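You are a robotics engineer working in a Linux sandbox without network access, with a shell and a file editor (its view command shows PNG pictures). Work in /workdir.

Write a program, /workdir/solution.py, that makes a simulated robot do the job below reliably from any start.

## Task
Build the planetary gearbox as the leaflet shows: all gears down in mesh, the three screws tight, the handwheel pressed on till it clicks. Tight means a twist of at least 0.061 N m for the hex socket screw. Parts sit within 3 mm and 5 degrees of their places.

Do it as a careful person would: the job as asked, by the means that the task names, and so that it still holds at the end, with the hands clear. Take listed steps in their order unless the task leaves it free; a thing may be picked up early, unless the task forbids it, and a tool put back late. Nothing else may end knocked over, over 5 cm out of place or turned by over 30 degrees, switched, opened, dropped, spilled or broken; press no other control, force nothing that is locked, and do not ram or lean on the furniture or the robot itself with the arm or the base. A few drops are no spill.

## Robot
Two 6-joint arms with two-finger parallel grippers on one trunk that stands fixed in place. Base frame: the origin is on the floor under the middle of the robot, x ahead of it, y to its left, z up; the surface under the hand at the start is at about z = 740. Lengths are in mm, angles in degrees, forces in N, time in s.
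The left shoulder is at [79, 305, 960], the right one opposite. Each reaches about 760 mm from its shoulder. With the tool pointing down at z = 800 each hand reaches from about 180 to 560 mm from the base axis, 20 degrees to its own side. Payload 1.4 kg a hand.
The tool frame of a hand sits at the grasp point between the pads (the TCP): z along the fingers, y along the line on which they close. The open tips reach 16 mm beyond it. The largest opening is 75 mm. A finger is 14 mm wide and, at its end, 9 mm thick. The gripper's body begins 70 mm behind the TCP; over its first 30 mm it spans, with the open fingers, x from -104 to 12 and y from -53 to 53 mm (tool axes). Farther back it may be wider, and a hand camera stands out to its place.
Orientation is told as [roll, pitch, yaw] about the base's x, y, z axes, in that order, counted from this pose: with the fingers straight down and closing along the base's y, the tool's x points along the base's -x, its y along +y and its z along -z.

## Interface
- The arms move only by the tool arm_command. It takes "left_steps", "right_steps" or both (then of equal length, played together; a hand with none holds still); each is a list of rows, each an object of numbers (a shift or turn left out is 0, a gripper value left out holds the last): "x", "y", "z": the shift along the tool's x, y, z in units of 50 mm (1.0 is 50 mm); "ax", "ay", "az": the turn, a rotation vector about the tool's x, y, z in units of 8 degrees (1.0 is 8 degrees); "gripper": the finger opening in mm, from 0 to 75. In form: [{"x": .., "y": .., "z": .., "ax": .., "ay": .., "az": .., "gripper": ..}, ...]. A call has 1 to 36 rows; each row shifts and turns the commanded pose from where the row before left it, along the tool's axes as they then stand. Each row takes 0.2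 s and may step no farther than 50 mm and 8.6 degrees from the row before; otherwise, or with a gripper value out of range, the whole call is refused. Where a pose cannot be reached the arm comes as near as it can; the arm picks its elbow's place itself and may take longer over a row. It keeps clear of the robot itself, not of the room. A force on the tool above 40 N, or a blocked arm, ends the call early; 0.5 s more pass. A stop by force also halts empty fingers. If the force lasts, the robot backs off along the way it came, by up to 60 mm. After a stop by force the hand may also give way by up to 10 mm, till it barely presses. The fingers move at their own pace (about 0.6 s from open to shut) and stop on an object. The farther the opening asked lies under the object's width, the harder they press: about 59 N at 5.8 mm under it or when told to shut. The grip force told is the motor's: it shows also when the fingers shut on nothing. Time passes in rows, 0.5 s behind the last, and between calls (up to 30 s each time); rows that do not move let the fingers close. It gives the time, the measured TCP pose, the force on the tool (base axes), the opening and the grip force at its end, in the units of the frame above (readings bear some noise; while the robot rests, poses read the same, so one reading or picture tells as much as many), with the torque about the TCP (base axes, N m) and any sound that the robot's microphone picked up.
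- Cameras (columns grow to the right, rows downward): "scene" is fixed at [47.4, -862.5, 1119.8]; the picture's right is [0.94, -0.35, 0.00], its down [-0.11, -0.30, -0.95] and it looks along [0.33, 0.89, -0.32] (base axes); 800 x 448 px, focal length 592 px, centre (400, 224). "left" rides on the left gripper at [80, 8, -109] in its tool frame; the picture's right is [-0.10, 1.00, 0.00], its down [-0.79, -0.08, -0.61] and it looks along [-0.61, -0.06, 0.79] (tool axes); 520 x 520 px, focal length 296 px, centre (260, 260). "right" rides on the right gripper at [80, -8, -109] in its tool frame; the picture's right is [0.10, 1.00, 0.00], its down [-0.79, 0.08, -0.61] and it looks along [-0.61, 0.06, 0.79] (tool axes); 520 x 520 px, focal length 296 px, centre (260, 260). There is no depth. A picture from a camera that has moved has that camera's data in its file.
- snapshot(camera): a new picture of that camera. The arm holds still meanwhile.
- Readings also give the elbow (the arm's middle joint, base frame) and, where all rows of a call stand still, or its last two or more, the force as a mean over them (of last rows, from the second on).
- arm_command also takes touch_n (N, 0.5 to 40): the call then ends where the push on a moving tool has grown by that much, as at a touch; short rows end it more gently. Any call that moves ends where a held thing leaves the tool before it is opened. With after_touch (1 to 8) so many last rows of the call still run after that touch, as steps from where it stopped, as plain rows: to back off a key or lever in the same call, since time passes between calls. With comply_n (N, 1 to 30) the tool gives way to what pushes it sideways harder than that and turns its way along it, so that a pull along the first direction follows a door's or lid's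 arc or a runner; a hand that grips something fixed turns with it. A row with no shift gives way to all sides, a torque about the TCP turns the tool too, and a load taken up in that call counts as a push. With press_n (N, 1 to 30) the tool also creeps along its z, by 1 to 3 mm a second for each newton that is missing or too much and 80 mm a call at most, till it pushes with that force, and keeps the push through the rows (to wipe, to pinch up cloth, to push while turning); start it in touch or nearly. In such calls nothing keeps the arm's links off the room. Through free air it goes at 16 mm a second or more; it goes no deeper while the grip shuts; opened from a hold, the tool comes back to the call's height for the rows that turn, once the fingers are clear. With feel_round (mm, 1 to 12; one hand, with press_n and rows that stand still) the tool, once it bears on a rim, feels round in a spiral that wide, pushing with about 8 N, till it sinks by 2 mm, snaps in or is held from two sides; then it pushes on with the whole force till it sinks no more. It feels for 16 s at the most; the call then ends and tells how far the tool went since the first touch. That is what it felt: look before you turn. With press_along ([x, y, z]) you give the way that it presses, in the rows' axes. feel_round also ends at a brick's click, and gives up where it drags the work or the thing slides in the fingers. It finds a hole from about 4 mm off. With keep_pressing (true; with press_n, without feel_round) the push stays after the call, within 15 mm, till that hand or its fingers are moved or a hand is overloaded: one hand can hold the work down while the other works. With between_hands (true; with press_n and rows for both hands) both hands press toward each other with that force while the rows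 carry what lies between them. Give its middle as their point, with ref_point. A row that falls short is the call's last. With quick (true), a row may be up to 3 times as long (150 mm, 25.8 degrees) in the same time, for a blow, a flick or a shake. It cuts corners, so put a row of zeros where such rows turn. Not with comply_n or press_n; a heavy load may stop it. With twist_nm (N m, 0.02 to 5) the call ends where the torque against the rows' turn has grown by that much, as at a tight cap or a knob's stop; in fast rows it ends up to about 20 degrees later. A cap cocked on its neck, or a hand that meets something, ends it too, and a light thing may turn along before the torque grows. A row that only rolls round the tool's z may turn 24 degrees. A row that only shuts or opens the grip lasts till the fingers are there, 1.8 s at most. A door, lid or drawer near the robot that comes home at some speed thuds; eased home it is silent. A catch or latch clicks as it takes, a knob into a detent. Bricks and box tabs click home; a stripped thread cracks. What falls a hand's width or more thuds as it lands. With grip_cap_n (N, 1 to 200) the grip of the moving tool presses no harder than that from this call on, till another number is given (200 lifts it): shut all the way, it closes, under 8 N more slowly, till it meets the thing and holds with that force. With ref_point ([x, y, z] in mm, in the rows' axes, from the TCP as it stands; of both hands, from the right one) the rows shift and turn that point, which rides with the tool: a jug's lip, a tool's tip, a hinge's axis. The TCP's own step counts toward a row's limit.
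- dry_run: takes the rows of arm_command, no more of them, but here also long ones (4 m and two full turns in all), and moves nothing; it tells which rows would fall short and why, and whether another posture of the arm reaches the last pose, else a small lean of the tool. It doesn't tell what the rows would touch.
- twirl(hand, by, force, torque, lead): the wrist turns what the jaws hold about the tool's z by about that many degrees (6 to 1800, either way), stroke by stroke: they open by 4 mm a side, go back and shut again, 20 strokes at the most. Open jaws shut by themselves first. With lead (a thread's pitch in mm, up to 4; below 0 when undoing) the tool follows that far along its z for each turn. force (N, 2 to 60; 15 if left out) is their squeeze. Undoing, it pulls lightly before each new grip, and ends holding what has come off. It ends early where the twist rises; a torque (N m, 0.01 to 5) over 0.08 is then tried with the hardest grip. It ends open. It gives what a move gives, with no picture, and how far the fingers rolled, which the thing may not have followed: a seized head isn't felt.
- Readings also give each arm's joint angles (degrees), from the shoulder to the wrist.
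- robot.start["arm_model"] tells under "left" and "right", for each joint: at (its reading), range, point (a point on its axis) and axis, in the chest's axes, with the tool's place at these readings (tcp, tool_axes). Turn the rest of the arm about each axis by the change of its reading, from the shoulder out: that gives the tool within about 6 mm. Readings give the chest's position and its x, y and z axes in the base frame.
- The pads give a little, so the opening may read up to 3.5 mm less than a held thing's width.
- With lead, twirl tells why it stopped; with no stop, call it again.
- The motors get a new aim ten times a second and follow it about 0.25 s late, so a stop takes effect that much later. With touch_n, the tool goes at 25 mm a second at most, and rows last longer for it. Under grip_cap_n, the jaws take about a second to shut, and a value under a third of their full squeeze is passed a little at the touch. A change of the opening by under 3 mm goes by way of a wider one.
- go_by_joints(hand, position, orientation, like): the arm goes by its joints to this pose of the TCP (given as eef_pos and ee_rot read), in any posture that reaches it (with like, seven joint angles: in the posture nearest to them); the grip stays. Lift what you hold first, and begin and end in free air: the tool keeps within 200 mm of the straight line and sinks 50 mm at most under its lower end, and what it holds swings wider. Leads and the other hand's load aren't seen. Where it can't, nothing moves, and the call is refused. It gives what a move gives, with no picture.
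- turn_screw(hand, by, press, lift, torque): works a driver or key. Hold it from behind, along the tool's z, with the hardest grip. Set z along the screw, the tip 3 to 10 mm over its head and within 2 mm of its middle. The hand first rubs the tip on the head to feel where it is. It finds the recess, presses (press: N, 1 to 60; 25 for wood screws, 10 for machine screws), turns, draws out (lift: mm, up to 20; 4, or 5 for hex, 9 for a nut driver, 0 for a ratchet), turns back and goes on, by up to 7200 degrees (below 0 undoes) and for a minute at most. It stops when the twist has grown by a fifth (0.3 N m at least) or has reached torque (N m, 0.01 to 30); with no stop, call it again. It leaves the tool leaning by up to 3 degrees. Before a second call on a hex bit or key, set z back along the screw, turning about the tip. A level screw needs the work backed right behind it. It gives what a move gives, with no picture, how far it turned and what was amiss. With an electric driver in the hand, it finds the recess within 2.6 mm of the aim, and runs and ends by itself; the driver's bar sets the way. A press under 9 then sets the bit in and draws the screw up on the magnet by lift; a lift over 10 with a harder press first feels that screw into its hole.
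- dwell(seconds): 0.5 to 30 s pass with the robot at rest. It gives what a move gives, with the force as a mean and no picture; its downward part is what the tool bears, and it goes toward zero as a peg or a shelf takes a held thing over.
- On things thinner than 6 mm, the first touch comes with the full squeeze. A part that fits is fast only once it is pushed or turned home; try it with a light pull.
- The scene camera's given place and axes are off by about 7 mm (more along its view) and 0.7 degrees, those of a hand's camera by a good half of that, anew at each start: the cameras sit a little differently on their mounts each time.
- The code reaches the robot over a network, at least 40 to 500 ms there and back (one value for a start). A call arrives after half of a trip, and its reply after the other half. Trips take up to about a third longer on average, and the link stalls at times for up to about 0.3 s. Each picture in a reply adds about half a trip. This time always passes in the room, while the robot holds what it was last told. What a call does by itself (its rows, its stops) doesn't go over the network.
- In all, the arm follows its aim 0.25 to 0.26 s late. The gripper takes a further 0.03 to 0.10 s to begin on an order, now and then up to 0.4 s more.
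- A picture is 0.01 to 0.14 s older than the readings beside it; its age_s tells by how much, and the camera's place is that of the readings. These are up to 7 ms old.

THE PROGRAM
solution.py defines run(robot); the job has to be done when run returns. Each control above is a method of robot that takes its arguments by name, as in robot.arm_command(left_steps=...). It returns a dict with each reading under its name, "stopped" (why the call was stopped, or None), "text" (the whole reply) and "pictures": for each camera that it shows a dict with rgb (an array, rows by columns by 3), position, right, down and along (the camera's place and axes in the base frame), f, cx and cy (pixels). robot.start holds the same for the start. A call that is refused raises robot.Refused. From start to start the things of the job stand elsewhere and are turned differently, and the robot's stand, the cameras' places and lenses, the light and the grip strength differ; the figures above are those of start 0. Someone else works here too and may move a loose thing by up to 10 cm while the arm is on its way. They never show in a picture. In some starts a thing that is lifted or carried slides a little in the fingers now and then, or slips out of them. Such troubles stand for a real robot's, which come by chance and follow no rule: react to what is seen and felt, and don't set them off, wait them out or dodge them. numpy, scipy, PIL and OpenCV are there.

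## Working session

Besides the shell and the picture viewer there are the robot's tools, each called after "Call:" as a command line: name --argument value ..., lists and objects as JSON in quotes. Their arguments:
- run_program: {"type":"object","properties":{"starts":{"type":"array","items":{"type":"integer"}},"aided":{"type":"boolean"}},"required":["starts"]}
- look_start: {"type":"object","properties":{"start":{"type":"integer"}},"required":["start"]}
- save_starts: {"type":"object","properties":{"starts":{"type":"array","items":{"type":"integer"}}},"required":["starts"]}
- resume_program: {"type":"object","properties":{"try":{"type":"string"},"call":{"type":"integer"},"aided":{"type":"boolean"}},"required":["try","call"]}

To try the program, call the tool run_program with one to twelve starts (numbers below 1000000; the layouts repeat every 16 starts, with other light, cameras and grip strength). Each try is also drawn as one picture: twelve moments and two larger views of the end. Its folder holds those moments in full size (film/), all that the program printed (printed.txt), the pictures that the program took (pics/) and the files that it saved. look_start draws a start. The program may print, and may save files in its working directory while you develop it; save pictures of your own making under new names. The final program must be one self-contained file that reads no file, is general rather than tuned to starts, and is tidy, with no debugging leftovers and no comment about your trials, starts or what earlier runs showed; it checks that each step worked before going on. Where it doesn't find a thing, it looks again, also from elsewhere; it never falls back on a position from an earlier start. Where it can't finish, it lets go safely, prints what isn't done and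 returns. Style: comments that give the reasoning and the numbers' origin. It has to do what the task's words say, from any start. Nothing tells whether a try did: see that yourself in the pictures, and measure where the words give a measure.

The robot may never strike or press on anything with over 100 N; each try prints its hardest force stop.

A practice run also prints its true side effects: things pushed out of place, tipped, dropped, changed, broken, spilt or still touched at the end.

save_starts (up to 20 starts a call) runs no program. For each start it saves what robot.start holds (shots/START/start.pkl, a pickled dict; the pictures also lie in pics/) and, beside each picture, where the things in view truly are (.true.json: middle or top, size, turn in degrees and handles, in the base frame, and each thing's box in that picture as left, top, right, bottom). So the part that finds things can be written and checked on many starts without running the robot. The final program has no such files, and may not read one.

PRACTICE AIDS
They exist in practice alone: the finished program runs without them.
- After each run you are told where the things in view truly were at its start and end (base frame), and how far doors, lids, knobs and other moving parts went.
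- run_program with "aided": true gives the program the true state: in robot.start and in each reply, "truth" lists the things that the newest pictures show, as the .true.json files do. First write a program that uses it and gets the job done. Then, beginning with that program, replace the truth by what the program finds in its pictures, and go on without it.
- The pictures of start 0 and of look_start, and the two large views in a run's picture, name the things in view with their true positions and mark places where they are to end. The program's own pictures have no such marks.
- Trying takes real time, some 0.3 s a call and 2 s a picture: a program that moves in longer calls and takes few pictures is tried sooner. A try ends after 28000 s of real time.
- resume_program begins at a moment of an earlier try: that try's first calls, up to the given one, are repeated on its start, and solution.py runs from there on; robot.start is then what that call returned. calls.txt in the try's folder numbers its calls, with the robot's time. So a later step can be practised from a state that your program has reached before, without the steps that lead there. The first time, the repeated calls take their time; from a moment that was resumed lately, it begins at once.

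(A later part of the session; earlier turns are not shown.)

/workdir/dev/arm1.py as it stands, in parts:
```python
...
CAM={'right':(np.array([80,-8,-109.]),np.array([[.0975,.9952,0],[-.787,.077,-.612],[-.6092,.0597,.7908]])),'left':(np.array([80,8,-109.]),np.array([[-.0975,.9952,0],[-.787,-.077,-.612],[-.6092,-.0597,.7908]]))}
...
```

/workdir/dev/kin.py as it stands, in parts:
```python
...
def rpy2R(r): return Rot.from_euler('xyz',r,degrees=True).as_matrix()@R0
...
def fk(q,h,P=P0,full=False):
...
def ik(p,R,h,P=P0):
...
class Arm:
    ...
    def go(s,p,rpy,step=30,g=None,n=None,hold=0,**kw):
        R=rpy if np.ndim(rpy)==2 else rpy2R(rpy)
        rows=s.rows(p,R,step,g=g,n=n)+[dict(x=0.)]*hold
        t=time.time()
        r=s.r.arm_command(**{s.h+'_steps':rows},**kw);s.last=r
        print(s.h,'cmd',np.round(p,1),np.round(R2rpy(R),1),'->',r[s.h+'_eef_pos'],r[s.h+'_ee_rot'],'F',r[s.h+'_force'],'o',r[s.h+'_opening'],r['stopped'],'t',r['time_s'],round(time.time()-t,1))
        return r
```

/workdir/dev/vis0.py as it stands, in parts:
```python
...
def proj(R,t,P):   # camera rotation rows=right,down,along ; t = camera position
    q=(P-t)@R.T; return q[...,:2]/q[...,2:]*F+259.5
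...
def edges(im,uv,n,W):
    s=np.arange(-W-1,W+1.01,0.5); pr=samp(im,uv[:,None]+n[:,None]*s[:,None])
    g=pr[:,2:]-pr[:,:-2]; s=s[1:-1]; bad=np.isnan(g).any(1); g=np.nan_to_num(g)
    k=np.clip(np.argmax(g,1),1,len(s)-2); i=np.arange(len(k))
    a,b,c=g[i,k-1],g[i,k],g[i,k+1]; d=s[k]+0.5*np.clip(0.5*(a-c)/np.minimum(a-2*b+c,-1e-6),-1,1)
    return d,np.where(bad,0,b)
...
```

Call:
run_program --starts '[16,17,18,19,20,21,22,23,24,25,27,28]' --aided true

```text
start 16: the program ran to its end; ended at 46 s after 36 calls; force stops 0; side effects: none; picture: runs/006_start16/film.png
truly, at the start (base frame, mm): gearbox base middle [278.0, -87.0, 754.0], turned -42.0 degrees; ball bearing middle [435.0, -194.0, 761.0], turned -90.0 degrees; planet gear middle [556.0, 236.0, 747.0], turned 148.0 degrees; ball bearing middle [412.0, -239.0, 755.0], turned -126.0 degrees; planet gear middle [356.0, 292.0, 747.0], turned -170.0 degrees; ball bearing middle [410.0, -290.0, 755.0], turned -114.0 degrees; planet gear middle [422.0, -78.0, 747.0], turned 123.0 degrees; sun gear middle [510.0, -401.0, 759.0], turned 83.0 degrees; ring gear middle [319.0, 171.0, 747.0], turned -108.0 degrees; three-armed keeper middle [482.0, 54.0, 744.0], turned -51.0 degrees; hex socket screw middle [454.0, -136.0, 747.0], turned 66.0 degrees; hex socket screw middle [467.0, 129.0, 747.0], turned -154.0 degrees; hex socket screw middle [326.0, -407.0, 747.0], turned 27.0 degrees; handwheel middle [310.0, -266.0, 748.0], turned 153.0 degrees; tee handle hex key middle [420.0, -341.0, 813.0], turned 0.0 degrees; model plinth middle [371.0, 462.0, 749.0], turned -90.0 degrees
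truly, at the end (base frame, mm): gearbox base middle [278.0, -87.0, 754.0], turned -42.0 degrees; ball bearing middle [435.0, -194.0, 761.0], turned -90.0 degrees; planet gear middle [556.0, 236.0, 747.0], turned 148.0 degrees; ball bearing middle [412.0, -239.0, 755.0], turned -126.0 degrees; planet gear middle [356.0, 292.0, 747.0], turned -170.0 degrees; ball bearing middle [410.0, -290.0, 755.0], turned -114.0 degrees; planet gear middle [422.0, -78.0, 747.0], turned 123.0 degrees; sun gear middle [510.0, -401.0, 759.0], turned 83.0 degrees; ring gear middle [319.0, 171.0, 747.0], turned -108.0 degrees; three-armed keeper middle [482.0, 54.0, 744.0], turned -51.0 degrees; hex socket screw middle [454.0, -136.0, 747.0], turned 66.0 degrees; hex socket screw middle [326.0, -407.0, 747.0], turned 27.0 degrees; handwheel middle [310.0, -266.0, 748.0], turned 153.0 degrees; tee handle hex key middle [420.0, -341.0, 813.0], turned 0.0 degrees; model plinth middle [371.0, 462.0, 749.0], turned -90.0 degrees; plywood dinosaur leaflet middle [645.0, 590.0, 873.0], turned -90.0 degrees

start 17: the program ran to its end; ended at 43 s after 36 calls; force stops 0; side effects: none; picture: runs/006_start17/film.png
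truly, at the start (base frame, mm): gearbox base middle [408.0, -127.0, 754.0], turned -94.0 degrees; ball bearing middle [485.0, -244.0, 761.0], turned -90.0 degrees; planet gear middle [379.0, 258.0, 747.0], turned -116.0 degrees; ball bearing middle [457.0, -285.0, 755.0], turned -86.0 degrees; planet gear middle [575.0, 200.0, 747.0], turned -175.0 degrees; ball bearing middle [470.0, -350.0, 755.0], turned -88.0 degrees; planet gear middle [534.0, 137.0, 747.0], turned 127.0 degrees; sun gear middle [543.0, -255.0, 759.0], turned -139.0 degrees; ring gear middle [350.0, 53.0, 747.0], turned 61.0 degrees; three-armed keeper middle [502.0, 5.0, 744.0], turned -180.0 degrees; hex socket screw middle [530.0, -140.0, 747.0], turned -85.0 degrees; hex socket screw middle [461.0, -450.0, 747.0], turned -52.0 degrees; hex socket screw middle [379.0, -247.0, 747.0], turned -123.0 degrees; handwheel middle [327.0, -299.0, 748.0], turned 128.0 degrees; tee handle hex key middle [470.0, -391.0, 813.0], turned 0.0 degrees; planetary gearbox leaflet middle [711.0, -130.0, 873.0], turned -92.0 degrees
truly, at the end (base frame, mm): gearbox base middle [408.0, -127.0, 754.0], turned -94.0 degrees; ball bearing middle [485.0, -244.0, 761.0], turned -90.0 degrees; planet gear middle [379.0, 258.0, 747.0], turned -116.0 degrees; ball bearing middle [457.0, -285.0, 755.0], turned -86.0 degrees; planet gear middle [575.0, 200.0, 747.0], turned -175.0 degrees; ball bearing middle [470.0, -350.0, 755.0], turned -88.0 degrees; planet gear middle [534.0, 137.0, 747.0], turned 127.0 degrees; sun gear middle [543.0, -255.0, 759.0], turned -139.0 degrees; ring gear middle [350.0, 53.0, 747.0], turned 61.0 degrees; three-armed keeper middle [502.0, 5.0, 744.0], turned -180.0 degrees; hex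 socket screw middle [530.0, -140.0, 747.0], turned -85.0 degrees; hex socket screw middle [461.0, -450.0, 747.0], turned -52.0 degrees; hex socket screw middle [379.0, -247.0, 747.0], turned -123.0 degrees; handwheel middle [327.0, -299.0, 748.0], turned 128.0 degrees; tee handle hex key middle [470.0, -391.0, 813.0], turned 0.0 degrees; model plinth middle [421.0, 412.0, 749.0], turned -90.0 degrees

start 18: the program ran to its end; ended at 46 s after 36 calls; force stops 0; side effects: none; picture: runs/006_start18/film.png
truly, at the start (base frame, mm): gearbox base middle [445.0, -137.0, 754.0], turned -90.0 degrees; ball bearing middle [492.0, -281.0, 755.0], turned -89.0 degrees; planet gear middle [486.0, 143.0, 747.0], turned 76.0 degrees; ball bearing middle [534.0, -263.0, 755.0], turned -90.0 degrees; planet gear middle [537.0, 231.0, 747.0], turned 169.0 degrees; ball bearing middle [519.0, -346.0, 755.0], turned -84.0 degrees; planet gear middle [512.0, 58.0, 747.0], turned -173.0 degrees; sun gear middle [340.0, -68.0, 759.0], turned 164.0 degrees; ring gear middle [390.0, 73.0, 747.0], turned -90.0 degrees; three-armed keeper middle [586.0, -40.0, 744.0], turned 161.0 degrees; hex socket screw middle [424.0, -409.0, 747.0], turned 122.0 degrees; hex socket screw middle [538.0, -165.0, 747.0], turned 9.0 degrees; handwheel middle [405.0, -303.0, 748.0], turned -158.0 degrees; model plinth middle [471.0, 412.0, 749.0], turned -90.0 degrees; tee handle hex key middle [520.0, -391.0, 813.0], turned 0.0 degrees; shoulder rib middle [387.0, 659.0, 776.0], turned -90.0 degrees
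truly, at the end (base frame, mm): gearbox base middle [445.0, -137.0, 754.0], turned -90.0 degrees; ball bearing middle [492.0, -281.0, 755.0], turned -89.0 degrees; planet gear middle [486.0, 143.0, 747.0], turned 76.0 degrees; ball bearing middle [534.0, -263.0, 755.0], turned -90.0 degrees; planet gear middle [537.0, 231.0, 747.0], turned 169.0 degrees; ball bearing middle [519.0, -346.0, 755.0], turned -84.0 degrees; planet gear middle [512.0, 58.0, 747.0], turned -173.0 degrees; sun gear middle [340.0, -68.0, 759.0], turned 164.0 degrees; ring gear middle [390.0, 73.0, 747.0], turned -90.0 degrees; three-armed keeper middle [586.0, -40.0, 744.0], turned 161.0 degrees; hex socket screw middle [666.0, -362.0, 747.0], turned -141.0 degrees; hex socket screw middle [424.0, -409.0, 747.0], turned 122.0 degrees; handwheel middle [405.0, -303.0, 748.0], turned -158.0 degrees; tee handle hex key middle [520.0, -391.0, 813.0], turned 0.0 degrees; model plinth middle [471.0, 412.0, 749.0], turned -90.0 degrees

start 19: the program ran to its end; ended at 54 s after 36 calls; force stops 0; side effects: none; picture: runs/006_start19/film.png
truly, at the start (base frame, mm): gearbox base middle [382.0, 57.0, 754.0], turned -88.0 degrees; ball bearing middle [445.0, -86.0, 755.0], turned -94.0 degrees; planet gear middle [355.0, 392.0, 747.0], turned 59.0 degrees; ball bearing middle [485.0, -90.0, 761.0], turned -90.0 degrees; planet gear middle [544.0, 347.0, 747.0], turned -126.0 degrees; ball bearing middle [485.0, -136.0, 761.0], turned -90.0 degrees; planet gear middle [598.0, 418.0, 747.0], turned -65.0 degrees; sun gear middle [487.0, 59.0, 759.0], turned 108.0 degrees; ring gear middle [340.0, 233.0, 747.0], turned -82.0 degrees; three-armed keeper middle [537.0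, 163.0, 744.0], turned -27.0 degrees; hex socket screw middle [288.0, 8.0, 747.0], turned -36.0 degrees; hex socket screw middle [550.0, 1.0, 747.0], turned -120.0 degrees; hex socket screw middle [451.0, 165.0, 747.0], turned -92.0 degrees; handwheel middle [327.0, -63.0, 748.0], turned 49.0 degrees; tee handle hex key middle [470.0, -191.0, 813.0], turned 0.0 degrees; model plinth middle [421.0, 612.0, 749.0], turned -90.0 degrees
truly, at the end (base frame, mm): gearbox base middle [382.0, 57.0, 754.0], turned -88.0 degrees; ball bearing middle [445.0, -86.0, 755.0], turned -94.0 degrees; planet gear middle [355.0, 392.0, 747.0], turned 59.0 degrees; ball bearing middle [485.0, -90.0, 761.0], turned -90.0 degrees; planet gear middle [544.0, 347.0, 747.0], turned -126.0 degrees; ball bearing middle [485.0, -136.0, 761.0], turned -90.0 degrees; planet gear middle [598.0, 418.0, 747.0], turned -65.0 degrees; sun gear middle [487.0, 59.0, 759.0], turned 108.0 degrees; ring gear middle [340.0, 233.0, 747.0], turned -82.0 degrees; three-armed keeper middle [537.0, 163.0, 744.0], turned -27.0 degrees; hex socket screw middle [550.0, 1.0, 747.0], turned -120.0 degrees; hex socket screw middle [451.0, 165.0, 747.0], turned -92.0 degrees; handwheel middle [327.0, -63.0, 748.0], turned 49.0 degrees; tee handle hex key middle [470.0, -191.0, 813.0], turned 0.0 degrees; model plinth middle [421.0, 612.0, 749.0], turned -90.0 degrees

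start 20: the program ran to its end; ended at 43 s after 36 calls; force stops 0; side effects: none; picture: runs/006_start20/film.png
truly, at the start (base frame, mm): gearbox base middle [302.0, -154.0, 754.0], turned 23.0 degrees; ball bearing middle [435.0, -244.0, 761.0], turned -90.0 degrees; planet gear middle [261.0, 249.0, 747.0], turned 37.0 degrees; ball bearing middle [418.0, -291.0, 755.0], turned -85.0 degrees; planet gear middle [504.0, 79.0, 747.0], turned -77.0 degrees; ball bearing middle [413.0, -334.0, 755.0], turned -86.0 degrees; planet gear middle [550.0, 215.0, 747.0], turned -35.0 degrees; sun gear middle [298.0, -375.0, 759.0], turned 34.0 degrees; ring gear middle [298.0, 99.0, 747.0], turned 31.0 degrees; three-armed keeper middle [476.0, -40.0, 744.0], turned -23.0 degrees; hex socket screw middle [340.0, -352.0, 747.0], turned -125.0 degrees; hex socket screw middle [443.0, -65.0, 747.0], turned -123.0 degrees; hex socket screw middle [511.0, -242.0, 747.0], turned 107.0 degrees; handwheel middle [456.0, -165.0, 748.0], turned 6.0 degrees; tee handle hex key middle [420.0, -391.0, 813.0], turned 0.0 degrees; model plinth middle [371.0, 412.0, 749.0], turned -90.0 degrees
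truly, at the end (base frame, mm): gearbox base middle [302.0, -154.0, 754.0], turned 23.0 degrees; ball bearing middle [435.0, -244.0, 761.0], turned -90.0 degrees; planet gear middle [261.0, 249.0, 747.0], turned 37.0 degrees; ball bearing middle [418.0, -291.0, 755.0], turned -85.0 degrees; planet gear middle [504.0, 79.0, 747.0], turned -77.0 degrees; ball bearing middle [413.0, -334.0, 755.0], turned -86.0 degrees; planet gear middle [550.0, 215.0, 747.0], turned -35.0 degrees; sun gear middle [298.0, -375.0, 759.0], turned 34.0 degrees; ring gear middle [298.0, 99.0, 747.0], turned 31.0 degrees; three-armed keeper middle [476.0, -40.0, 744.0], turned -23.0 degrees; hex socket screw middle [340.0, -352.0, 747.0], turned -125.0 degrees; hex socket screw middle [443.0, -65.0, 747.0], turned -123.0 degrees; hex socket screw middle [511.0, -242.0, 747.0], turned 107.0 degrees; handwheel middle [456.0, -165.0, 748.0], turned 6.0 degrees; tee handle hex key middle [420.0, -391.0, 813.0], turned 0.0 degrees; model plinth middle [371.0, 412.0, 749.0], turned -90.0 degrees

start 21: the program ran to its end; ended at 45 s after 36 calls; force stops 0; side effects: none; picture: runs/006_start21/film.png
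truly, at the start (base frame, mm): gearbox base middle [308.0, -25.0, 754.0], turned -88.0 degrees; ball bearing middle [411.0, -146.0, 755.0], turned -98.0 degrees; planet gear middle [453.0, 345.0, 747.0], turned 84.0 degrees; ball bearing middle [390.0, -193.0, 755.0], turned -89.0 degrees; planet gear middle [410.0, 268.0, 747.0], turned 50.0 degrees; ball bearing middle [438.0, -222.0, 759.0], turned -85.0 degrees; planet gear middle [464.0, 69.0, 747.0], turned -100.0 degrees; sun gear middle [287.0, -231.0, 759.0], turned -109.0 degrees; ring gear middle [300.0, 152.0, 747.0], turned -96.0 degrees; three-armed keeper middle [469.0, -33.0, 744.0], turned -28.0 degrees; hex socket screw middle [467.0, -134.0, 747.0], turned -132.0 degrees; hex socket screw middle [542.0, -140.0, 747.0], turned 54.0 degrees; hex socket screw middle [404.0, 55.0, 747.0], turned 38.0 degrees; handwheel middle [511.0, -239.0, 748.0], turned 46.0 degrees; tee handle hex key middle [420.0, -291.0, 813.0], turned 0.0 degrees; planetary gearbox leaflet middle [689.0, -50.0, 873.0], turned -83.0 degrees
truly, at the end (base frame, mm): gearbox base middle [308.0, -25.0, 754.0], turned -88.0 degrees; ball bearing middle [411.0, -146.0, 755.0], turned -98.0 degrees; planet gear middle [453.0, 345.0, 747.0], turned 84.0 degrees; ball bearing middle [390.0, -193.0, 755.0], turned -89.0 degrees; planet gear middle [410.0, 268.0, 747.0], turned 50.0 degrees; ball bearing middle [438.0, -222.0, 759.0], turned -85.0 degrees; planet gear middle [464.0, 69.0, 747.0], turned -100.0 degrees; sun gear middle [287.0, -231.0, 759.0], turned -109.0 degrees; ring gear middle [300.0, 152.0, 747.0], turned -96.0 degrees; three-armed keeper middle [469.0, -33.0, 744.0], turned -28.0 degrees; hex socket screw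 middle [467.0, -134.0, 747.0], turned -132.0 degrees; hex socket screw middle [542.0, -140.0, 747.0], turned 54.0 degrees; hex socket screw middle [404.0, 55.0, 747.0], turned 38.0 degrees; handwheel middle [511.0, -239.0, 748.0], turned 46.0 degrees; tee handle hex key middle [420.0, -291.0, 813.0], turned 0.0 degrees; model plinth middle [371.0, 512.0, 749.0], turned -90.0 degrees

start 22: the program ran to its end; ended at 41 s after 36 calls; force stops 0; side effects: none; picture: runs/006_start22/film.png
truly, at the start (base frame, mm): gearbox base middle [269.0, -142.0, 754.0], turned 117.0 degrees; ball bearing middle [418.0, -203.0, 755.0], turned -91.0 degrees; planet gear middle [376.0, 229.0, 747.0], turned -86.0 degrees; ball bearing middle [396.0, -297.0, 755.0], turned -99.0 degrees; planet gear middle [402.0, -102.0, 747.0], turned 127.0 degrees; ball bearing middle [406.0, -245.0, 755.0], turned -98.0 degrees; planet gear middle [536.0, 209.0, 747.0], turned -173.0 degrees; sun gear middle [532.0, -136.0, 759.0], turned -129.0 degrees; ring gear middle [289.0, 75.0, 747.0], turned -83.0 degrees; three-armed keeper middle [481.0, 13.0, 744.0], turned -36.0 degrees; hex socket screw middle [538.0, -246.0, 747.0], turned 174.0 degrees; hex socket screw middle [388.0, 4.0, 747.0], turned -91.0 degrees; hex socket screw middle [426.0, 24.0, 743.0], turned -173.0 degrees; handwheel middle [328.0, -379.0, 748.0], turned 88.0 degrees; tee handle hex key middle [420.0, -341.0, 813.0], turned 0.0 degrees; model plinth middle [371.0, 462.0, 749.0], turned -90.0 degrees
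truly, at the end (base frame, mm): gearbox base middle [269.0, -142.0, 754.0], turned 117.0 degrees; ball bearing middle [418.0, -203.0, 755.0], turned -91.0 degrees; planet gear middle [376.0, 229.0, 747.0], turned -86.0 degrees; ball bearing middle [396.0, -297.0, 755.0], turned -99.0 degrees; planet gear middle [402.0, -102.0, 747.0], turned 127.0 degrees; ball bearing middle [406.0, -245.0, 755.0], turned -98.0 degrees; planet gear middle [536.0, 209.0, 747.0], turned -173.0 degrees; sun gear middle [532.0, -136.0, 759.0], turned -129.0 degrees; ring gear middle [289.0, 75.0, 747.0], turned -83.0 degrees; three-armed keeper middle [481.0, 13.0, 744.0], turned -36.0 degrees; hex socket screw middle [538.0, -246.0, 747.0], turned 174.0 degrees; hex socket screw middle [388.0, 4.0, 747.0], turned -91.0 degrees; hex socket screw middle [426.0, 24.0, 743.0], turned -173.0 degrees; handwheel middle [328.0, -379.0, 748.0], turned 88.0 degrees; tee handle hex key middle [420.0, -341.0, 813.0], turned 0.0 degrees; model plinth middle [371.0, 462.0, 749.0], turned -90.0 degrees

start 23: the program ran to its end; ended at 43 s after 36 calls; force stops 0; side effects: none; picture: runs/006_start23/film.png
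truly, at the start (base frame, mm): gearbox base middle [352.0, 19.0, 754.0], turned 93.0 degrees; ball bearing middle [444.0, -111.0, 755.0], turned -97.0 degrees; planet gear middle [364.0, 316.0, 747.0], turned 92.0 degrees; ball bearing middle [485.0, -140.0, 761.0], turned -90.0 degrees; planet gear middle [477.0, 331.0, 747.0], turned -131.0 degrees; ball bearing middle [467.0, -197.0, 755.0], turned -112.0 degrees; planet gear middle [534.0, 25.0, 747.0], turned 49.0 degrees; sun gear middle [338.0, -89.0, 759.0], turned 148.0 degrees; ring gear middle [382.0, 194.0, 747.0], turned -103.0 degrees; three-armed keeper middle [526.0, 148.0, 744.0], turned 6.0 degrees; hex socket screw middle [486.0, 281.0, 747.0], turned -6.0 degrees; hex socket screw middle [477.0, 14.0, 747.0], turned 158.0 degrees; hex socket screw middle [558.0, -78.0, 747.0], turned -164.0 degrees; handwheel middle [387.0, -266.0, 748.0], turned 44.0 degrees; tee handle hex key middle [470.0, -241.0, 813.0], turned 0.0 degrees; planetary gearbox leaflet middle [721.0, 165.0, 873.0], turned -86.0 degrees
truly, at the end (base frame, mm): gearbox base middle [352.0, 19.0, 754.0], turned 93.0 degrees; ball bearing middle [444.0, -111.0, 755.0], turned -97.0 degrees; planet gear middle [364.0, 316.0, 747.0], turned 92.0 degrees; ball bearing middle [485.0, -140.0, 761.0], turned -90.0 degrees; planet gear middle [477.0, 331.0, 747.0], turned -131.0 degrees; ball bearing middle [467.0, -197.0, 755.0], turned -112.0 degrees; planet gear middle [534.0, 25.0, 747.0], turned 49.0 degrees; sun gear middle [338.0, -89.0, 759.0], turned 148.0 degrees; ring gear middle [382.0, 194.0, 747.0], turned -103.0 degrees; three-armed keeper middle [526.0, 148.0, 744.0], turned 6.0 degrees; hex socket screw middle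 [486.0, 281.0, 747.0], turned -6.0 degrees; hex socket screw middle [477.0, 14.0, 747.0], turned 158.0 degrees; handwheel middle [387.0, -266.0, 748.0], turned 44.0 degrees; tee handle hex key middle [470.0, -241.0, 813.0], turned 0.0 degrees; model plinth middle [421.0, 562.0, 749.0], turned -90.0 degrees

start 24: the program ran to its end; ended at 44 s after 36 calls; force stops 0; side effects: none; picture: runs/006_start24/film.png
truly, at the start (base frame, mm): gearbox base middle [245.0, -238.0, 754.0], turned -95.0 degrees; ball bearing middle [370.0, -251.0, 758.0], turned -85.0 degrees; planet gear middle [308.0, 164.0, 747.0], turned -65.0 degrees; ball bearing middle [346.0, -318.0, 755.0], turned -78.0 degrees; planet gear middle [272.0, 252.0, 747.0], turned 10.0 degrees; ball bearing middle [385.0, -336.0, 761.0], turned -90.0 degrees; planet gear middle [475.0, 100.0, 747.0], turned 141.0 degrees; sun gear middle [433.0, -317.0, 759.0], turned -42.0 degrees; ring gear middle [256.0, 20.0, 747.0], turned -77.0 degrees; three-armed keeper middle [443.0, -18.0, 744.0], turned -24.0 degrees; hex socket screw middle [467.0, -214.0, 747.0], turned 50.0 degrees; hex socket screw middle [311.0, -81.0, 747.0], turned -19.0 degrees; hex socket screw middle [450.0, -166.0, 747.0], turned -168.0 degrees; handwheel middle [202.0, -366.0, 748.0], turned -29.0 degrees; tee handle hex key middle [370.0, -391.0, 813.0], turned 0.0 degrees; planetary gearbox leaflet middle [626.0, -64.0, 873.0], turned -91.0 degrees
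truly, at the end (base frame, mm): gearbox base middle [245.0, -238.0, 754.0], turned -95.0 degrees; ball bearing middle [370.0, -251.0, 758.0], turned -85.0 degrees; planet gear middle [308.0, 164.0, 747.0], turned -65.0 degrees; ball bearing middle [346.0, -318.0, 755.0], turned -78.0 degrees; planet gear middle [272.0, 252.0, 747.0], turned 10.0 degrees; ball bearing middle [385.0, -336.0, 761.0], turned -90.0 degrees; planet gear middle [475.0, 100.0, 747.0], turned 141.0 degrees; sun gear middle [433.0, -317.0, 759.0], turned -42.0 degrees; ring gear middle [256.0, 20.0, 747.0], turned -77.0 degrees; three-armed keeper middle [443.0, -18.0, 744.0], turned -24.0 degrees; hex socket screw middle [467.0, -214.0, 747.0], turned 50.0 degrees; hex socket screw middle [311.0, -81.0, 747.0], turned -19.0 degrees; hex socket screw middle [450.0, -166.0, 747.0], turned -168.0 degrees; handwheel middle [202.0, -366.0, 748.0], turned -29.0 degrees; tee handle hex key middle [370.0, -391.0, 813.0], turned 0.0 degrees; model plinth middle [321.0, 412.0, 749.0], turned -90.0 degrees

start 25: the program ran to its end; ended at 39 s after 36 calls; force stops 0; side effects: none; picture: runs/006_start25/film.png
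truly, at the start (base frame, mm): gearbox base middle [436.0, -134.0, 754.0], turned 178.0 degrees; ball bearing middle [535.0, -244.0, 761.0], turned -90.0 degrees; planet gear middle [561.0, 264.0, 747.0], turned -13.0 degrees; ball bearing middle [516.0, -293.0, 755.0], turned -74.0 degrees; planet gear middle [543.0, 133.0, 747.0], turned 17.0 degrees; ball bearing middle [500.0, -336.0, 755.0], turned -103.0 degrees; planet gear middle [434.0, 167.0, 747.0], turned 53.0 degrees; sun gear middle [387.0, -312.0, 759.0], turned 12.0 degrees; ring gear middle [447.0, 21.0, 747.0], turned 83.0 degrees; three-armed keeper middle [604.0, -146.0, 744.0], turned -83.0 degrees; hex socket screw middle [536.0, -5.0, 747.0], turned 78.0 degrees; hex socket screw middle [591.0, 26.0, 747.0], turned -95.0 degrees; hex socket screw middle [422.0, -247.0, 747.0], turned 164.0 degrees; handwheel middle [693.0, -379.0, 748.0], turned 155.0 degrees; tee handle hex key middle [520.0, -391.0, 813.0], turned 0.0 degrees; model plinth middle [471.0, 412.0, 749.0], turned -90.0 degrees
truly, at the end (base frame, mm): gearbox base middle [436.0, -134.0, 754.0], turned 178.0 degrees; ball bearing middle [535.0, -244.0, 761.0], turned -90.0 degrees; planet gear middle [561.0, 264.0, 747.0], turned -13.0 degrees; ball bearing middle [516.0, -293.0, 755.0], turned -74.0 degrees; planet gear middle [543.0, 133.0, 747.0], turned 17.0 degrees; ball bearing middle [500.0, -336.0, 755.0], turned -103.0 degrees; planet gear middle [434.0, 167.0, 747.0], turned 53.0 degrees; sun gear middle [387.0, -312.0, 759.0], turned 12.0 degrees; ring gear middle [447.0, 21.0, 747.0], turned 83.0 degrees; three-armed keeper middle [604.0, -146.0, 744.0], turned -83.0 degrees; hex socket screw middle [536.0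, -5.0, 747.0], turned 78.0 degrees; hex socket screw middle [591.0, 26.0, 747.0], turned -95.0 degrees; handwheel middle [693.0, -379.0, 748.0], turned 155.0 degrees; tee handle hex key middle [520.0, -391.0, 813.0], turned 0.0 degrees; model plinth middle [471.0, 412.0, 749.0], turned -90.0 degrees; hind leg piece middle [555.0, 667.0, 790.0], turned -90.0 degrees

start 27: the program ran to its end; ended at 40 s after 36 calls; force stops 0; side effects: none; picture: runs/006_start27/film.png
truly, at the start (base frame, mm): gearbox base middle [411.0, 16.0, 754.0], turned -90.0 degrees; ball bearing middle [495.0, -143.0, 755.0], turned -91.0 degrees; planet gear middle [384.0, 309.0, 747.0], turned 170.0 degrees; ball bearing middle [538.0, -111.0, 755.0], turned -93.0 degrees; planet gear middle [492.0, 357.0, 747.0], turned 61.0 degrees; ball bearing middle [505.0, -198.0, 755.0], turned -63.0 degrees; planet gear middle [555.0, 213.0, 747.0], turned -65.0 degrees; sun gear middle [433.0, -115.0, 759.0], turned 61.0 degrees; ring gear middle [403.0, 170.0, 747.0], turned 100.0 degrees; three-armed keeper middle [597.0, 78.0, 744.0], turned -87.0 degrees; hex socket screw middle [345.0, -221.0, 747.0], turned 154.0 degrees; hex socket screw middle [505.0, 108.0, 747.0], turned 48.0 degrees; handwheel middle [608.0, -85.0, 748.0], turned -18.0 degrees; tee handle hex key middle [520.0, -241.0, 813.0], turned 0.0 degrees; model plinth middle [471.0, 562.0, 749.0], turned -90.0 degrees; shoulder rib middle [387.0, 809.0, 776.0], turned -90.0 degrees
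truly, at the end (base frame, mm): gearbox base middle [411.0, 16.0, 754.0], turned -90.0 degrees; ball bearing middle [495.0, -143.0, 755.0], turned -91.0 degrees; planet gear middle [384.0, 309.0, 747.0], turned 170.0 degrees; ball bearing middle [538.0, -111.0, 755.0], turned -93.0 degrees; planet gear middle [492.0, 357.0, 747.0], turned 61.0 degrees; ball bearing middle [505.0, -198.0, 755.0], turned -63.0 degrees; planet gear middle [555.0, 213.0, 747.0], turned -65.0 degrees; sun gear middle [433.0, -115.0, 759.0], turned 61.0 degrees; ring gear middle [403.0, 170.0, 747.0], turned 100.0 degrees; three-armed keeper middle [597.0, 78.0, 744.0], turned -87.0 degrees; hex socket screw middle [345.0, -221.0, 747.0], turned 154.0 degrees; hex socket screw middle [505.0, 108.0, 747.0], turned 48.0 degrees; handwheel middle [608.0, -85.0, 748.0], turned -18.0 degrees; tee handle hex key middle [520.0, -241.0, 813.0], turned 0.0 degrees; model plinth middle [471.0, 562.0, 749.0], turned -90.0 degrees

start 28: the program ran to its end; ended at 55 s after 36 calls; force stops 0; side effects: none; picture: runs/006_start28/film.png
truly, at the start (base frame, mm): gearbox base middle [431.0, 49.0, 754.0], turned -88.0 degrees; ball bearing middle [521.0, -92.0, 759.0], turned -86.0 degrees; planet gear middle [580.0, 238.0, 747.0], turned -21.0 degrees; ball bearing middle [518.0, -144.0, 755.0], turned -84.0 degrees; planet gear middle [545.0, 327.0, 747.0], turned 138.0 degrees; ball bearing middle [515.0, -197.0, 755.0], turned -90.0 degrees; planet gear middle [593.0, -2.0, 747.0], turned 107.0 degrees; sun gear middle [453.0, 185.0, 759.0], turned 65.0 degrees; ring gear middle [425.0, 328.0, 747.0], turned -155.0 degrees; three-armed keeper middle [567.0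, 115.0, 744.0], turned -30.0 degrees; hex socket screw middle [440.0, -148.0, 747.0], turned 146.0 degrees; hex socket screw middle [536.0, 4.0, 747.0], turned -32.0 degrees; hex socket screw middle [451.0, -186.0, 747.0], turned -147.0 degrees; handwheel middle [359.0, -124.0, 748.0], turned -49.0 degrees; tee handle hex key middle [520.0, -241.0, 813.0], turned 0.0 degrees; model plinth middle [471.0, 562.0, 749.0], turned -90.0 degrees
truly, at the end (base frame, mm): gearbox base middle [431.0, 49.0, 754.0], turned -88.0 degrees; ball bearing middle [521.0, -92.0, 759.0], turned -86.0 degrees; planet gear middle [580.0, 238.0, 747.0], turned -21.0 degrees; ball bearing middle [518.0, -144.0, 755.0], turned -84.0 degrees; planet gear middle [545.0, 327.0, 747.0], turned 138.0 degrees; ball bearing middle [515.0, -197.0, 755.0], turned -90.0 degrees; planet gear middle [593.0, -2.0, 747.0], turned 107.0 degrees; sun gear middle [453.0, 185.0, 759.0], turned 65.0 degrees; ring gear middle [425.0, 328.0, 747.0], turned -155.0 degrees; three-armed keeper middle [567.0, 115.0, 744.0], turned -30.0 degrees; hex socket screw middle [440.0, -148.0, 747.0], turned 146.0 degrees; hex socket screw middle [536.0, 4.0, 747.0], turned -32.0 degrees; hex socket screw middle [451.0, -186.0, 747.0], turned -147.0 degrees; handwheel middle [359.0, -124.0, 748.0], turned -49.0 degrees; tee handle hex key middle [520.0, -241.0, 813.0], turned 0.0 degrees; model plinth middle [471.0, 562.0, 749.0], turned -90.0 degrees
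```

```bash
cd /workdir; for r in runs/006*; do echo $r $(stat -c '%y' $r/printed.txt); done
```

```text
runs/006_start16 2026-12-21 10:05:23.788461112 +0000
runs/006_start17 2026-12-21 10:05:22.979385604 +0000
runs/006_start18 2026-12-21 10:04:59.633219747 +0000
runs/006_start19 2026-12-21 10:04:59.379015427 +0000
runs/006_start20 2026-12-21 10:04:58.982384101 +0000
runs/006_start21 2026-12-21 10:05:53.620094009 +0000
runs/006_start22 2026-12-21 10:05:54.623149505 +0000
runs/006_start23 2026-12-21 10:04:59.885219758 +0000
runs/006_start24 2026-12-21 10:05:52.567831974 +0000
runs/006_start25 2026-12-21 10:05:24.733220799 +0000
runs/006_start27 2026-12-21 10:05:24.201479185 +0000
runs/006_start28 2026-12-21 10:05:54.257222037 +0000
```

```bash
cd /workdir
python3 - <<'E'
import pickle,cv2,numpy as np
ims=[]
for s,idx in ((22,(0,3,4,7)),(24,(1,4,11,15)),(19,(8,11,12,15))):
    L=pickle.load(open(f'/workdir/runs/006_start{s}/log.pkl','rb'))
    for i in idx: ims.append(L[i]['pic']['rgb'][::-1,::-1,::-1])
cv2.imwrite('/workdir/view/a.png',np.vstack([np.hstack(ims[i:i+4]) for i in (0,4,8)]))
E
```

```text
(no output)
```

View /workdir/view/a.png

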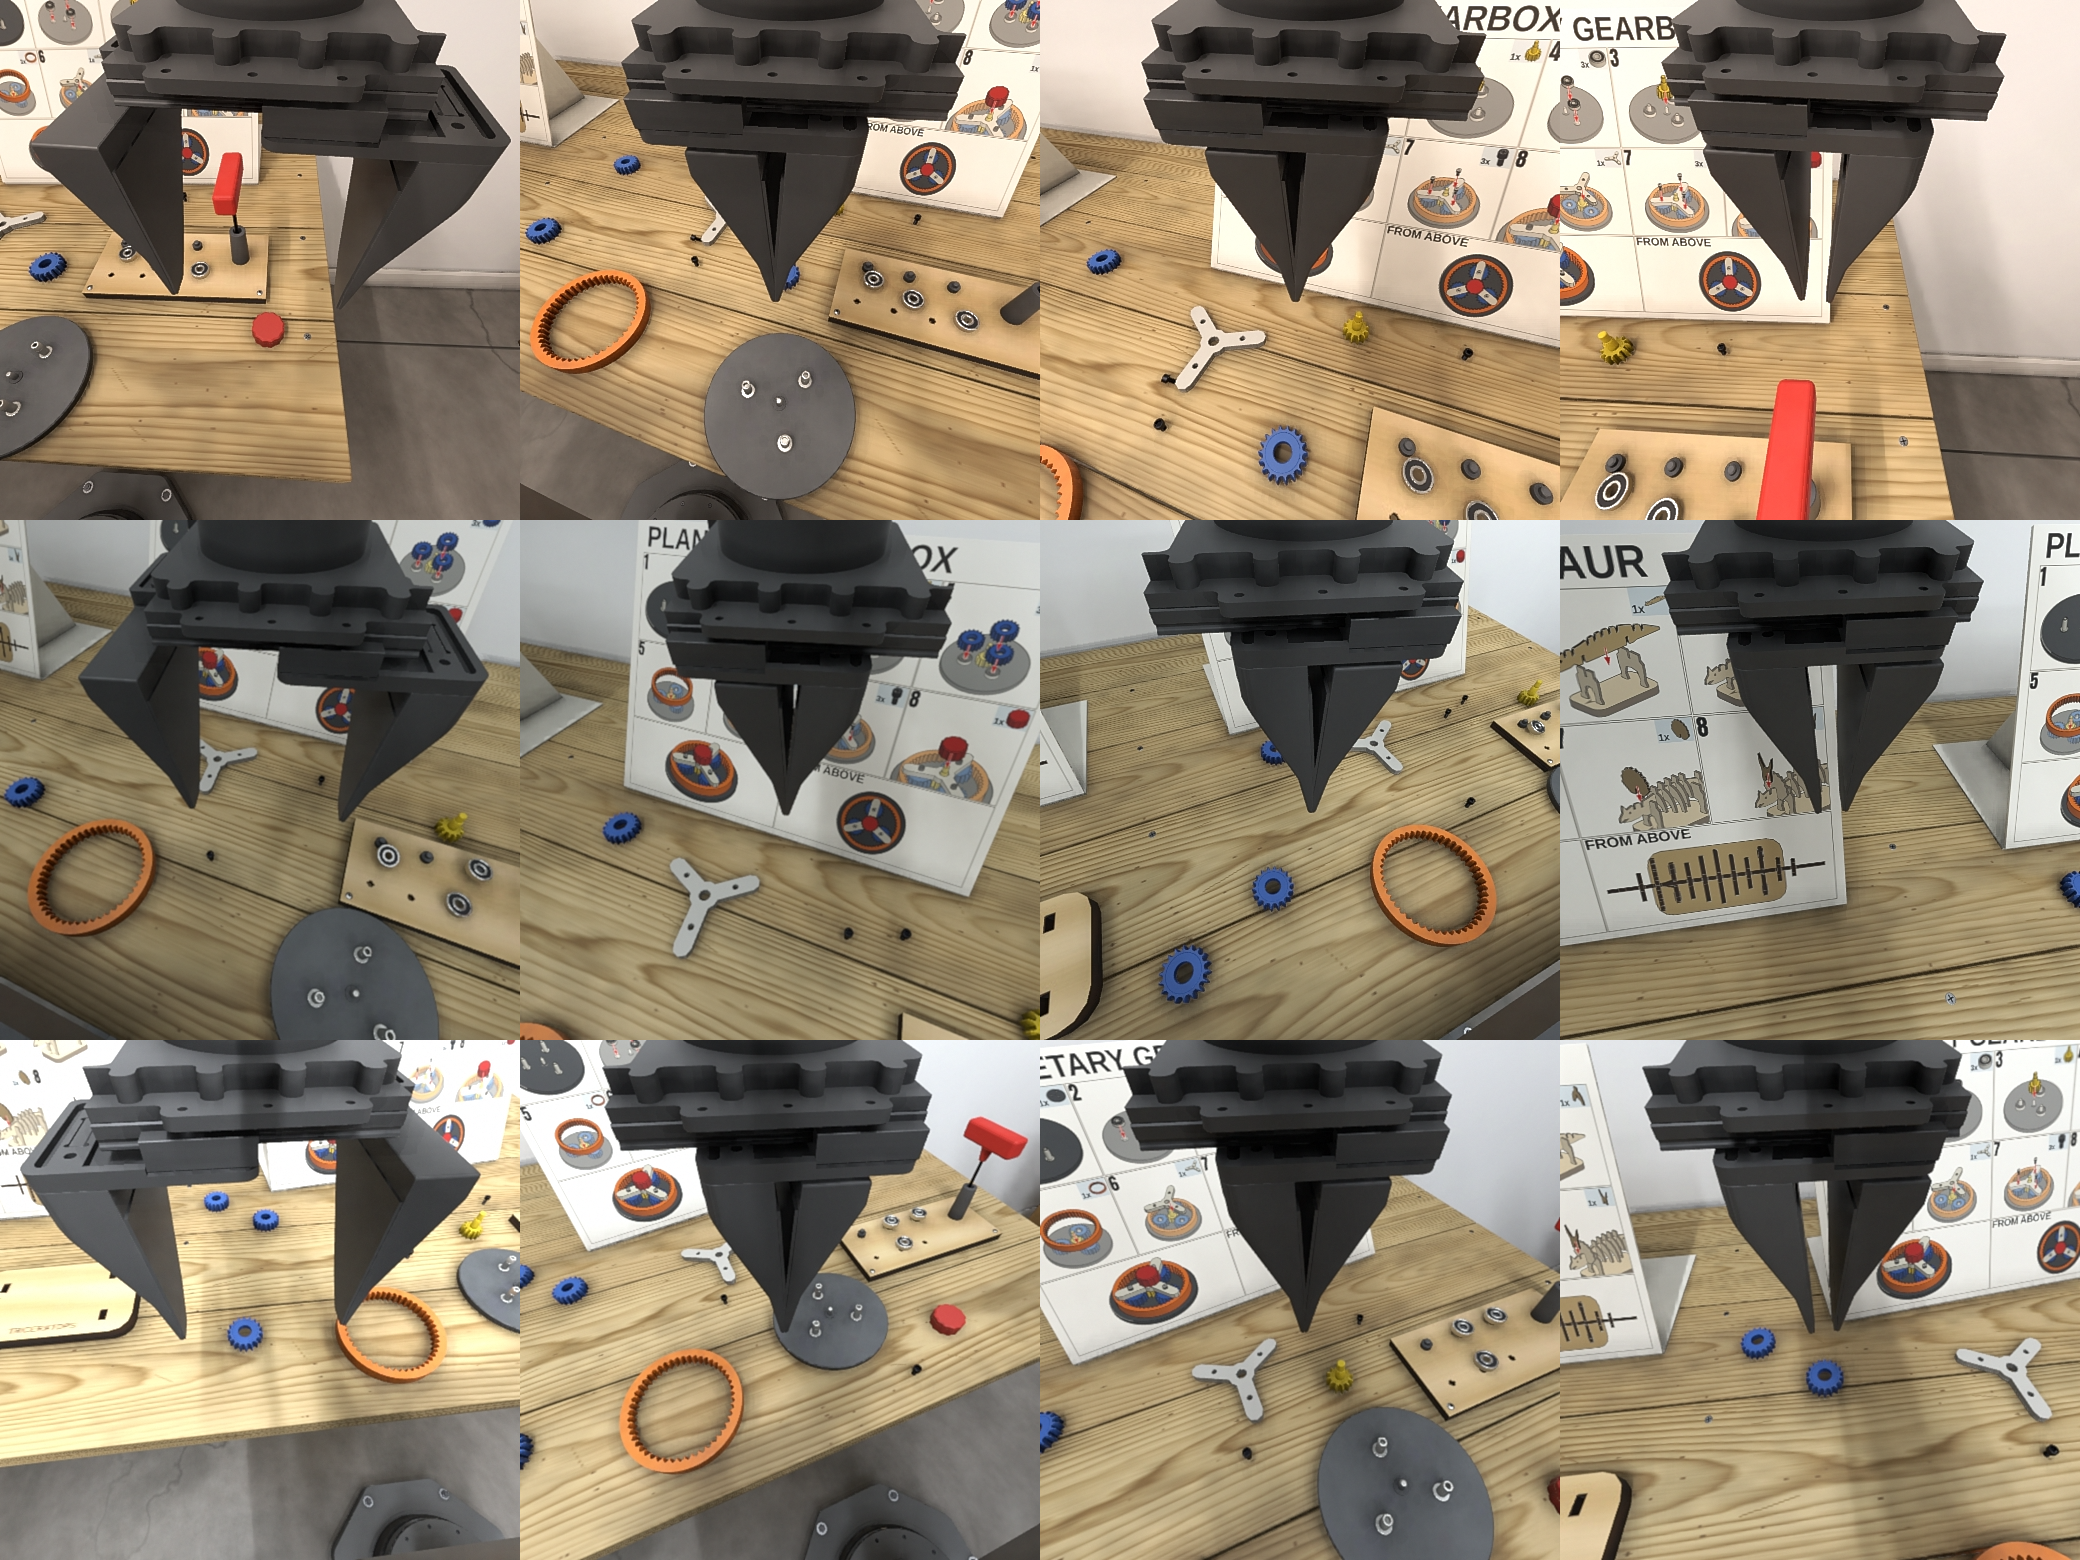

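```bash
cd /workdir/dev; cat > fing.py <<'E'
from arm1 import *
import glob
from scipy.sparse import lil_matrix
# outline of one finger: x, offset from the pad's face, z
def backp(u,v,h,axis,val):
    t,R=CAM[h];d=R.T@[(519-u-259.5)/F,(519-v-259.5)/F,1];return t+d*(val-t[axis])/d[axis]
V=[backp(u,v,'right',1,37.5) for u,v in((189.5,225),(188.7,273.3),(184.2,290.3))]
V+=[backp(u,v,'right',0,V[2][0]) for u,v in((178,290.8),(153.3,257.5),(135,240))]
V=np.array(V);V[:,1]-=37.5;print(V)
SEG=[(0,1,10),(1,2,6),(2,3,2),(3,4,10),(4,5,6)]
def cam(h,x): return CAM[h][1]@Rot.from_rotvec(np.radians(x[3:6])).as_matrix(),CAM[h][0]+x[:3]
def pts(V,o):
    P=[];T=[]
    for s in(1,-1):
        W=(V+[0,o/2,0])*[1,s,1]
        for a,b,n in SEG:
            f=np.linspace(.2,.8,n) if n>2 else np.array([.4,.6])
            P.append(W[a]+f[:,None]*(W[b]-W[a]));T.append(np.tile(s*(W[b]-W[a]),(n,1)))
    return np.vstack(P),np.vstack(T)
def meas(im,R,t,V,o,W):
    P,T=pts(V,o);uv=proj(R,t,P);d=proj(R,t,P+T*.01)-uv;n=np.c_[d[:,1],-d[:,0]];n/=np.linalg.norm(n,axis=1)[:,None]
    e,g=edges(im,uv,n,W);return uv+n*e[:,None],n,g>.3*np.median(g)
sets=[]
for f in sorted(glob.glob('/workdir/runs/006_start*/log.pkl')):
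    L=pickle.load(open(f,'rb'))
    for h in('right','left'):
        ims=[]
        for g in(75,40,10):
            ll=[l for l in L if l['h']==h and abs(l['r'][h+'_opening']-g)<3]
            if not ll: continue
            im=np.median([l['pic']['rgb'][...,0].astype(np.float32) for l in ll],0)
            ims.append((np.mean([l['r'][h+'_opening'] for l in ll]),cv2.GaussianBlur(im,(0,0),.7)))
        x=np.zeros(6)
        # coarse search
        o,im=ims[0];best=(-1,)
        lg=cv2.GaussianBlur(np.log(im+10),(0,0),2)
        for dx in range(-12,13,2):
          for dy in range(-10,11,2):
            for dz in range(-12,13,2):
                xx=np.r_[dx,dy,dz,0,0,0.];R,t=CAM[h][1],CAM[h][0]+xx[:3]
                if best[0]<0: P,T=pts(V,o);uv=proj(R,t,P);d=proj(R,t,P+T*.01)-uv;n=np.c_[d[:,1],-d[:,0]];n/=np.linalg.norm(n,axis=1)[:,None]
                uv=proj(R,t,P);a=np.rint(uv+2.5*n).astype(int);b=np.rint(uv-2.5*n).astype(int)
                sc=np.mean(lg[a[:,1],a[:,0]]-lg[b[:,1],b[:,0]])+1
                if sc>best[0]: best=(sc,xx)
        sets.append(dict(f=f,h=h,ims=ims,x=best[1]));print(f[-15:-8],h,round(best[0],2),best[1][:3],end=';')
free=[(0,0),(1,0),(1,2),(2,0),(3,0),(3,1),(3,2),(4,0),(4,1),(4,2),(5,0),(5,1),(2,2),(0,1),(1,1),(2,1)]
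for W in(6,3,2,2):
    for s in sets: s['m']=[meas(im,*cam(s['h'],s['x']),V,o,W) for o,im in s['ims']]
    def mk(x):
        U=V.copy()
        for k,ij in enumerate(free): U[ij]+=x[6*len(sets)+k]
        return U
    def one(s,x,U):
        R,t=cam(s['h'],s['x']+x)
        return np.concatenate([np.sum((proj(R,t,pts(U,o)[0])-e)*n,1)[m] for (o,im),(e,n,m) in zip(s['ims'],s['m'])]+[(s['x']+x)/[4,4,4,.4,.4,.4]*.3])
    ns=[len(one(s,np.zeros(6),V)) for s in sets];S=lil_matrix((sum(ns)+len(free),6*len(sets)+len(free)));k=0
    for i,m in enumerate(ns): S[k:k+m,6*i:6*i+6]=1;k+=m
    S[:,6*len(sets):]=1
    def f(x):
        U=mk(x);w=np.full(len(free),.02);w[free.index((2,2))]=0
        pr=x[6*len(sets):]*w;pr[free.index((2,2))]=(U[2,2]-16)*5
        return np.concatenate([one(s,x[6*i:6*i+6],U) for i,s in enumerate(sets)]+[pr])
    r=least_squares(f,np.zeros(S.shape[1]),jac_sparsity=S,loss='soft_l1',f_scale=.3,x_scale='jac',max_nfev=25,tr_options=dict(atol=1e-10,btol=1e-10))
    V=mk(r.x)
    for i,s in enumerate(sets): s['x']=s['x']+r.x[6*i:6*i+6]
    print('\n',W,np.median(abs(r.fun)),V.tolist())
X=np.array([s['x'] for s in sets]);print(X.mean(0),X.std(0));print(X[:6]);print(V)
E
time python3 fing.py
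```

```text
[[-21.52   0.    -1.23]
 [ -5.02   0.    17.84]
 [  4.93   0.    18.63]
 [  4.93   3.42  19.64]
 [  4.93   8.51  -7.1 ]
 [  4.93  12.98 -18.13]]
start16 right 1.59 [ 4.  4. -2.];start16 left 1.62 [ 0.  0. -2.];start17 right 1.67 [-2.  2.  8.];start17 left 1.59 [-2. -2.  6.];start18 right 1.65 [ 2. -2. -2.];start18 left 1.73 [-2.  2.  4.];start19 right 1.65 [-6.  6.  8.];start19 left 1.63 [2. 2. 4.];start20 right 1.66 [-2. -2.  4.];start20 left 1.68 [0. 4. 6.];start21 right 1.65 [-2.  2.  8.];start21 left 1.71 [ 0. -4. 12.];start22 right 1.58 [-4. -2.  4.];start22 left 1.55 [-2.  4.  4.];start23 right 1.61 [-6.  2.  4.];start23 left 1.68 [0. 2. 4.];start24 right 1.6 [ 6.  4. -6.];start24 left 1.68 [2. 6. 2.];start25 right 1.67 [4. 2. 0.];start25 left 1.68 [ 2.  0. -4.];start27 right 1.54 [ 2. -2.  0.];start27 left 1.63 [-6.  0.  8.];start28 right 1.64 [6. 2. 8.];start28 left 1.64 [ 4. -2.  4.];
 6 0.1296021294854075 [[-20.584428877491295, 0.19559560927942138, -1.2308579844169856], [-4.904896976407763, -0.04470401516768766, 15.471092971916484], [5.656340707763693, 0.0623803736523359, 15.99878623688681], [5.996607230651755, 2.7283911571270725, 16.39676211767433], [6.243687136584409, 7.518385364473074, -11.201588784503612], [6.475878002285402, 10.239137042381865, -18.12571999666956]]

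 3 0.11585364449312836 [[-20.60434406993345, 0.1457156187311251, -1.2308579844169856], [-4.594107526956999, -0.026022001426316742, 15.610573294914717], [5.478105625017797, 0.10579204516770732, 15.99759448556063], [6.056449867142777, 2.650026337108421, 16.853536494902958], [6.181597661031255, 7.561102149814504, -11.050882671304363], [6.486512333587783, 10.197404611802545, -18.12571999666956]]

 2 0.11058128428731484 [[-20.610430769170847, 0.14741438920396152, -1.2308579844169856], [-4.665081611457593, -0.013519493860718948, 15.743427724334966], [5.517002115715289, 0.08637194461263792, 15.997366107826592], [6.06964719119108, 2.6556774850953464, 16.871344679617188], [6.1805934099069795, 7.5608449421972255, -10.97521503057998], [6.497565626339061, 10.214508248250363, -18.12571999666956]]

 2 0.1092504849311865 [[-20.613951332794514, 0.1452931426698087, -1.2308579844169856], [-4.6403461580391365, -0.01401847212219264, 15.722730292607688], [5.508493061603667, 0.09113490232664745, 15.997485939295295], [6.066014101120541, 2.6556859732785645, 16.86219818220428], [6.176558973529003, 7.560540267040828, -10.985065054810343], [6.494006139097455, 10.210057894658789, -18.12571999666956]]
[ 0.01  1.1   0.59 -0.02 -0.01  0.03] [3.37 2.32 4.08 0.23 0.2  0.2 ]
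[[ 3.97  4.53 -6.33  0.13 -0.24 -0.07]
 [-0.38 -1.5  -4.12  0.46  0.17 -0.13]
 [-1.31  2.32  4.02 -0.01  0.08  0.05]
 [-1.42 -3.06  2.82  0.14 -0.05  0.01]
 [ 1.66  0.11 -1.59 -0.5   0.37 -0.33]
 [-0.72  0.77  0.03  0.34  0.3   0.31]]
[[-20.61   0.15  -1.23]
 [ -4.64  -0.01  15.72]
 [  5.51   0.09  16.  ]
 [  6.07   2.66  16.86]
 [  6.18   7.56 -10.99]
 [  6.49  10.21 -18.13]]
real	0m35.839s
user	0m35.770s
sys	0m0.212s
```

```bash
cd /workdir
cat dev/kin.py > solution.py; cat >> solution.py <<'E'
def run(robot):
    global print
    print=lambda *a,**k:None
    A=Arm(robot,'right');B=Arm(robot,'left')
    log=[]
    base=[t for t in robot.start['truth'] if t['name']=='gearbox base'][0]
    c=np.array(base['centre'])
    B.go([280,380,960],[0,0,0])
    az=np.degrees(np.arctan2(c[1]+300,c[0]-60));u=np.array([np.cos(np.radians(az)),np.sin(np.radians(az)),0])
    A.go([300,-150,930],[0,0,az])
    A.go(np.r_[c[:2],850]+25*u,[0,0,az]);A.go(np.r_[c[:2],805]+25*u,[0,0,az],g=30)
    q0=ik(A.p,A.R,'right')
    def to(q,tag,pic=False,**k):
        p,R=fk(q,'right');r=A.go(p,R,**k)
        sn=robot.snapshot(camera='right')['pictures']['right'] if pic else None
        log.append(dict(tag=tag,qc=np.array(q),r=r,pic=sn,base=base))
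    for j in range(6):
        a=[1.2,2,2,1.4,1.4,1.4][j]
        seq=[-a,-a/2,0,a/4,a/2,3*a/4,a,a,a/2,a/4,0,-a/8,-a/4,-a/2,-3*a/4,-a,0]
        for k,d in enumerate(seq):
            to(q0+np.eye(6)[j]*d,('j',j,d),pic=k in(0,2,4,6,10,13,15))
    to(q0,('back',),pic=True)
    for k in range(6):
        log.append(dict(tag=('dwell',),qc=q0,r=robot.dwell(seconds=2),pic=None))
    # touch on the disc
    yaw=np.radians(base['yaw']+90+60)
    an=min((yaw+k*2*np.pi/3 for k in range(3)),key=lambda a:-np.cos(a-np.radians(az)))
    p=np.r_[c[:2]+40*np.array([np.cos(an),np.sin(an)]),0];R=rpy2R([0,0,az])
    to(ik(p+[0,0,810],R,'right'),('z',810),g=10)
    for z in (790,780,776,772,768,764,760,756,752,748,744,738,730,720,730,740,750,756,762,768,774,780,790):
        to(ik(p+[0,0,z],R,'right'),('z',z),pic=True)
    pickle.dump(log,open('log.pkl','wb'))
E
```

```text
(no output)
```

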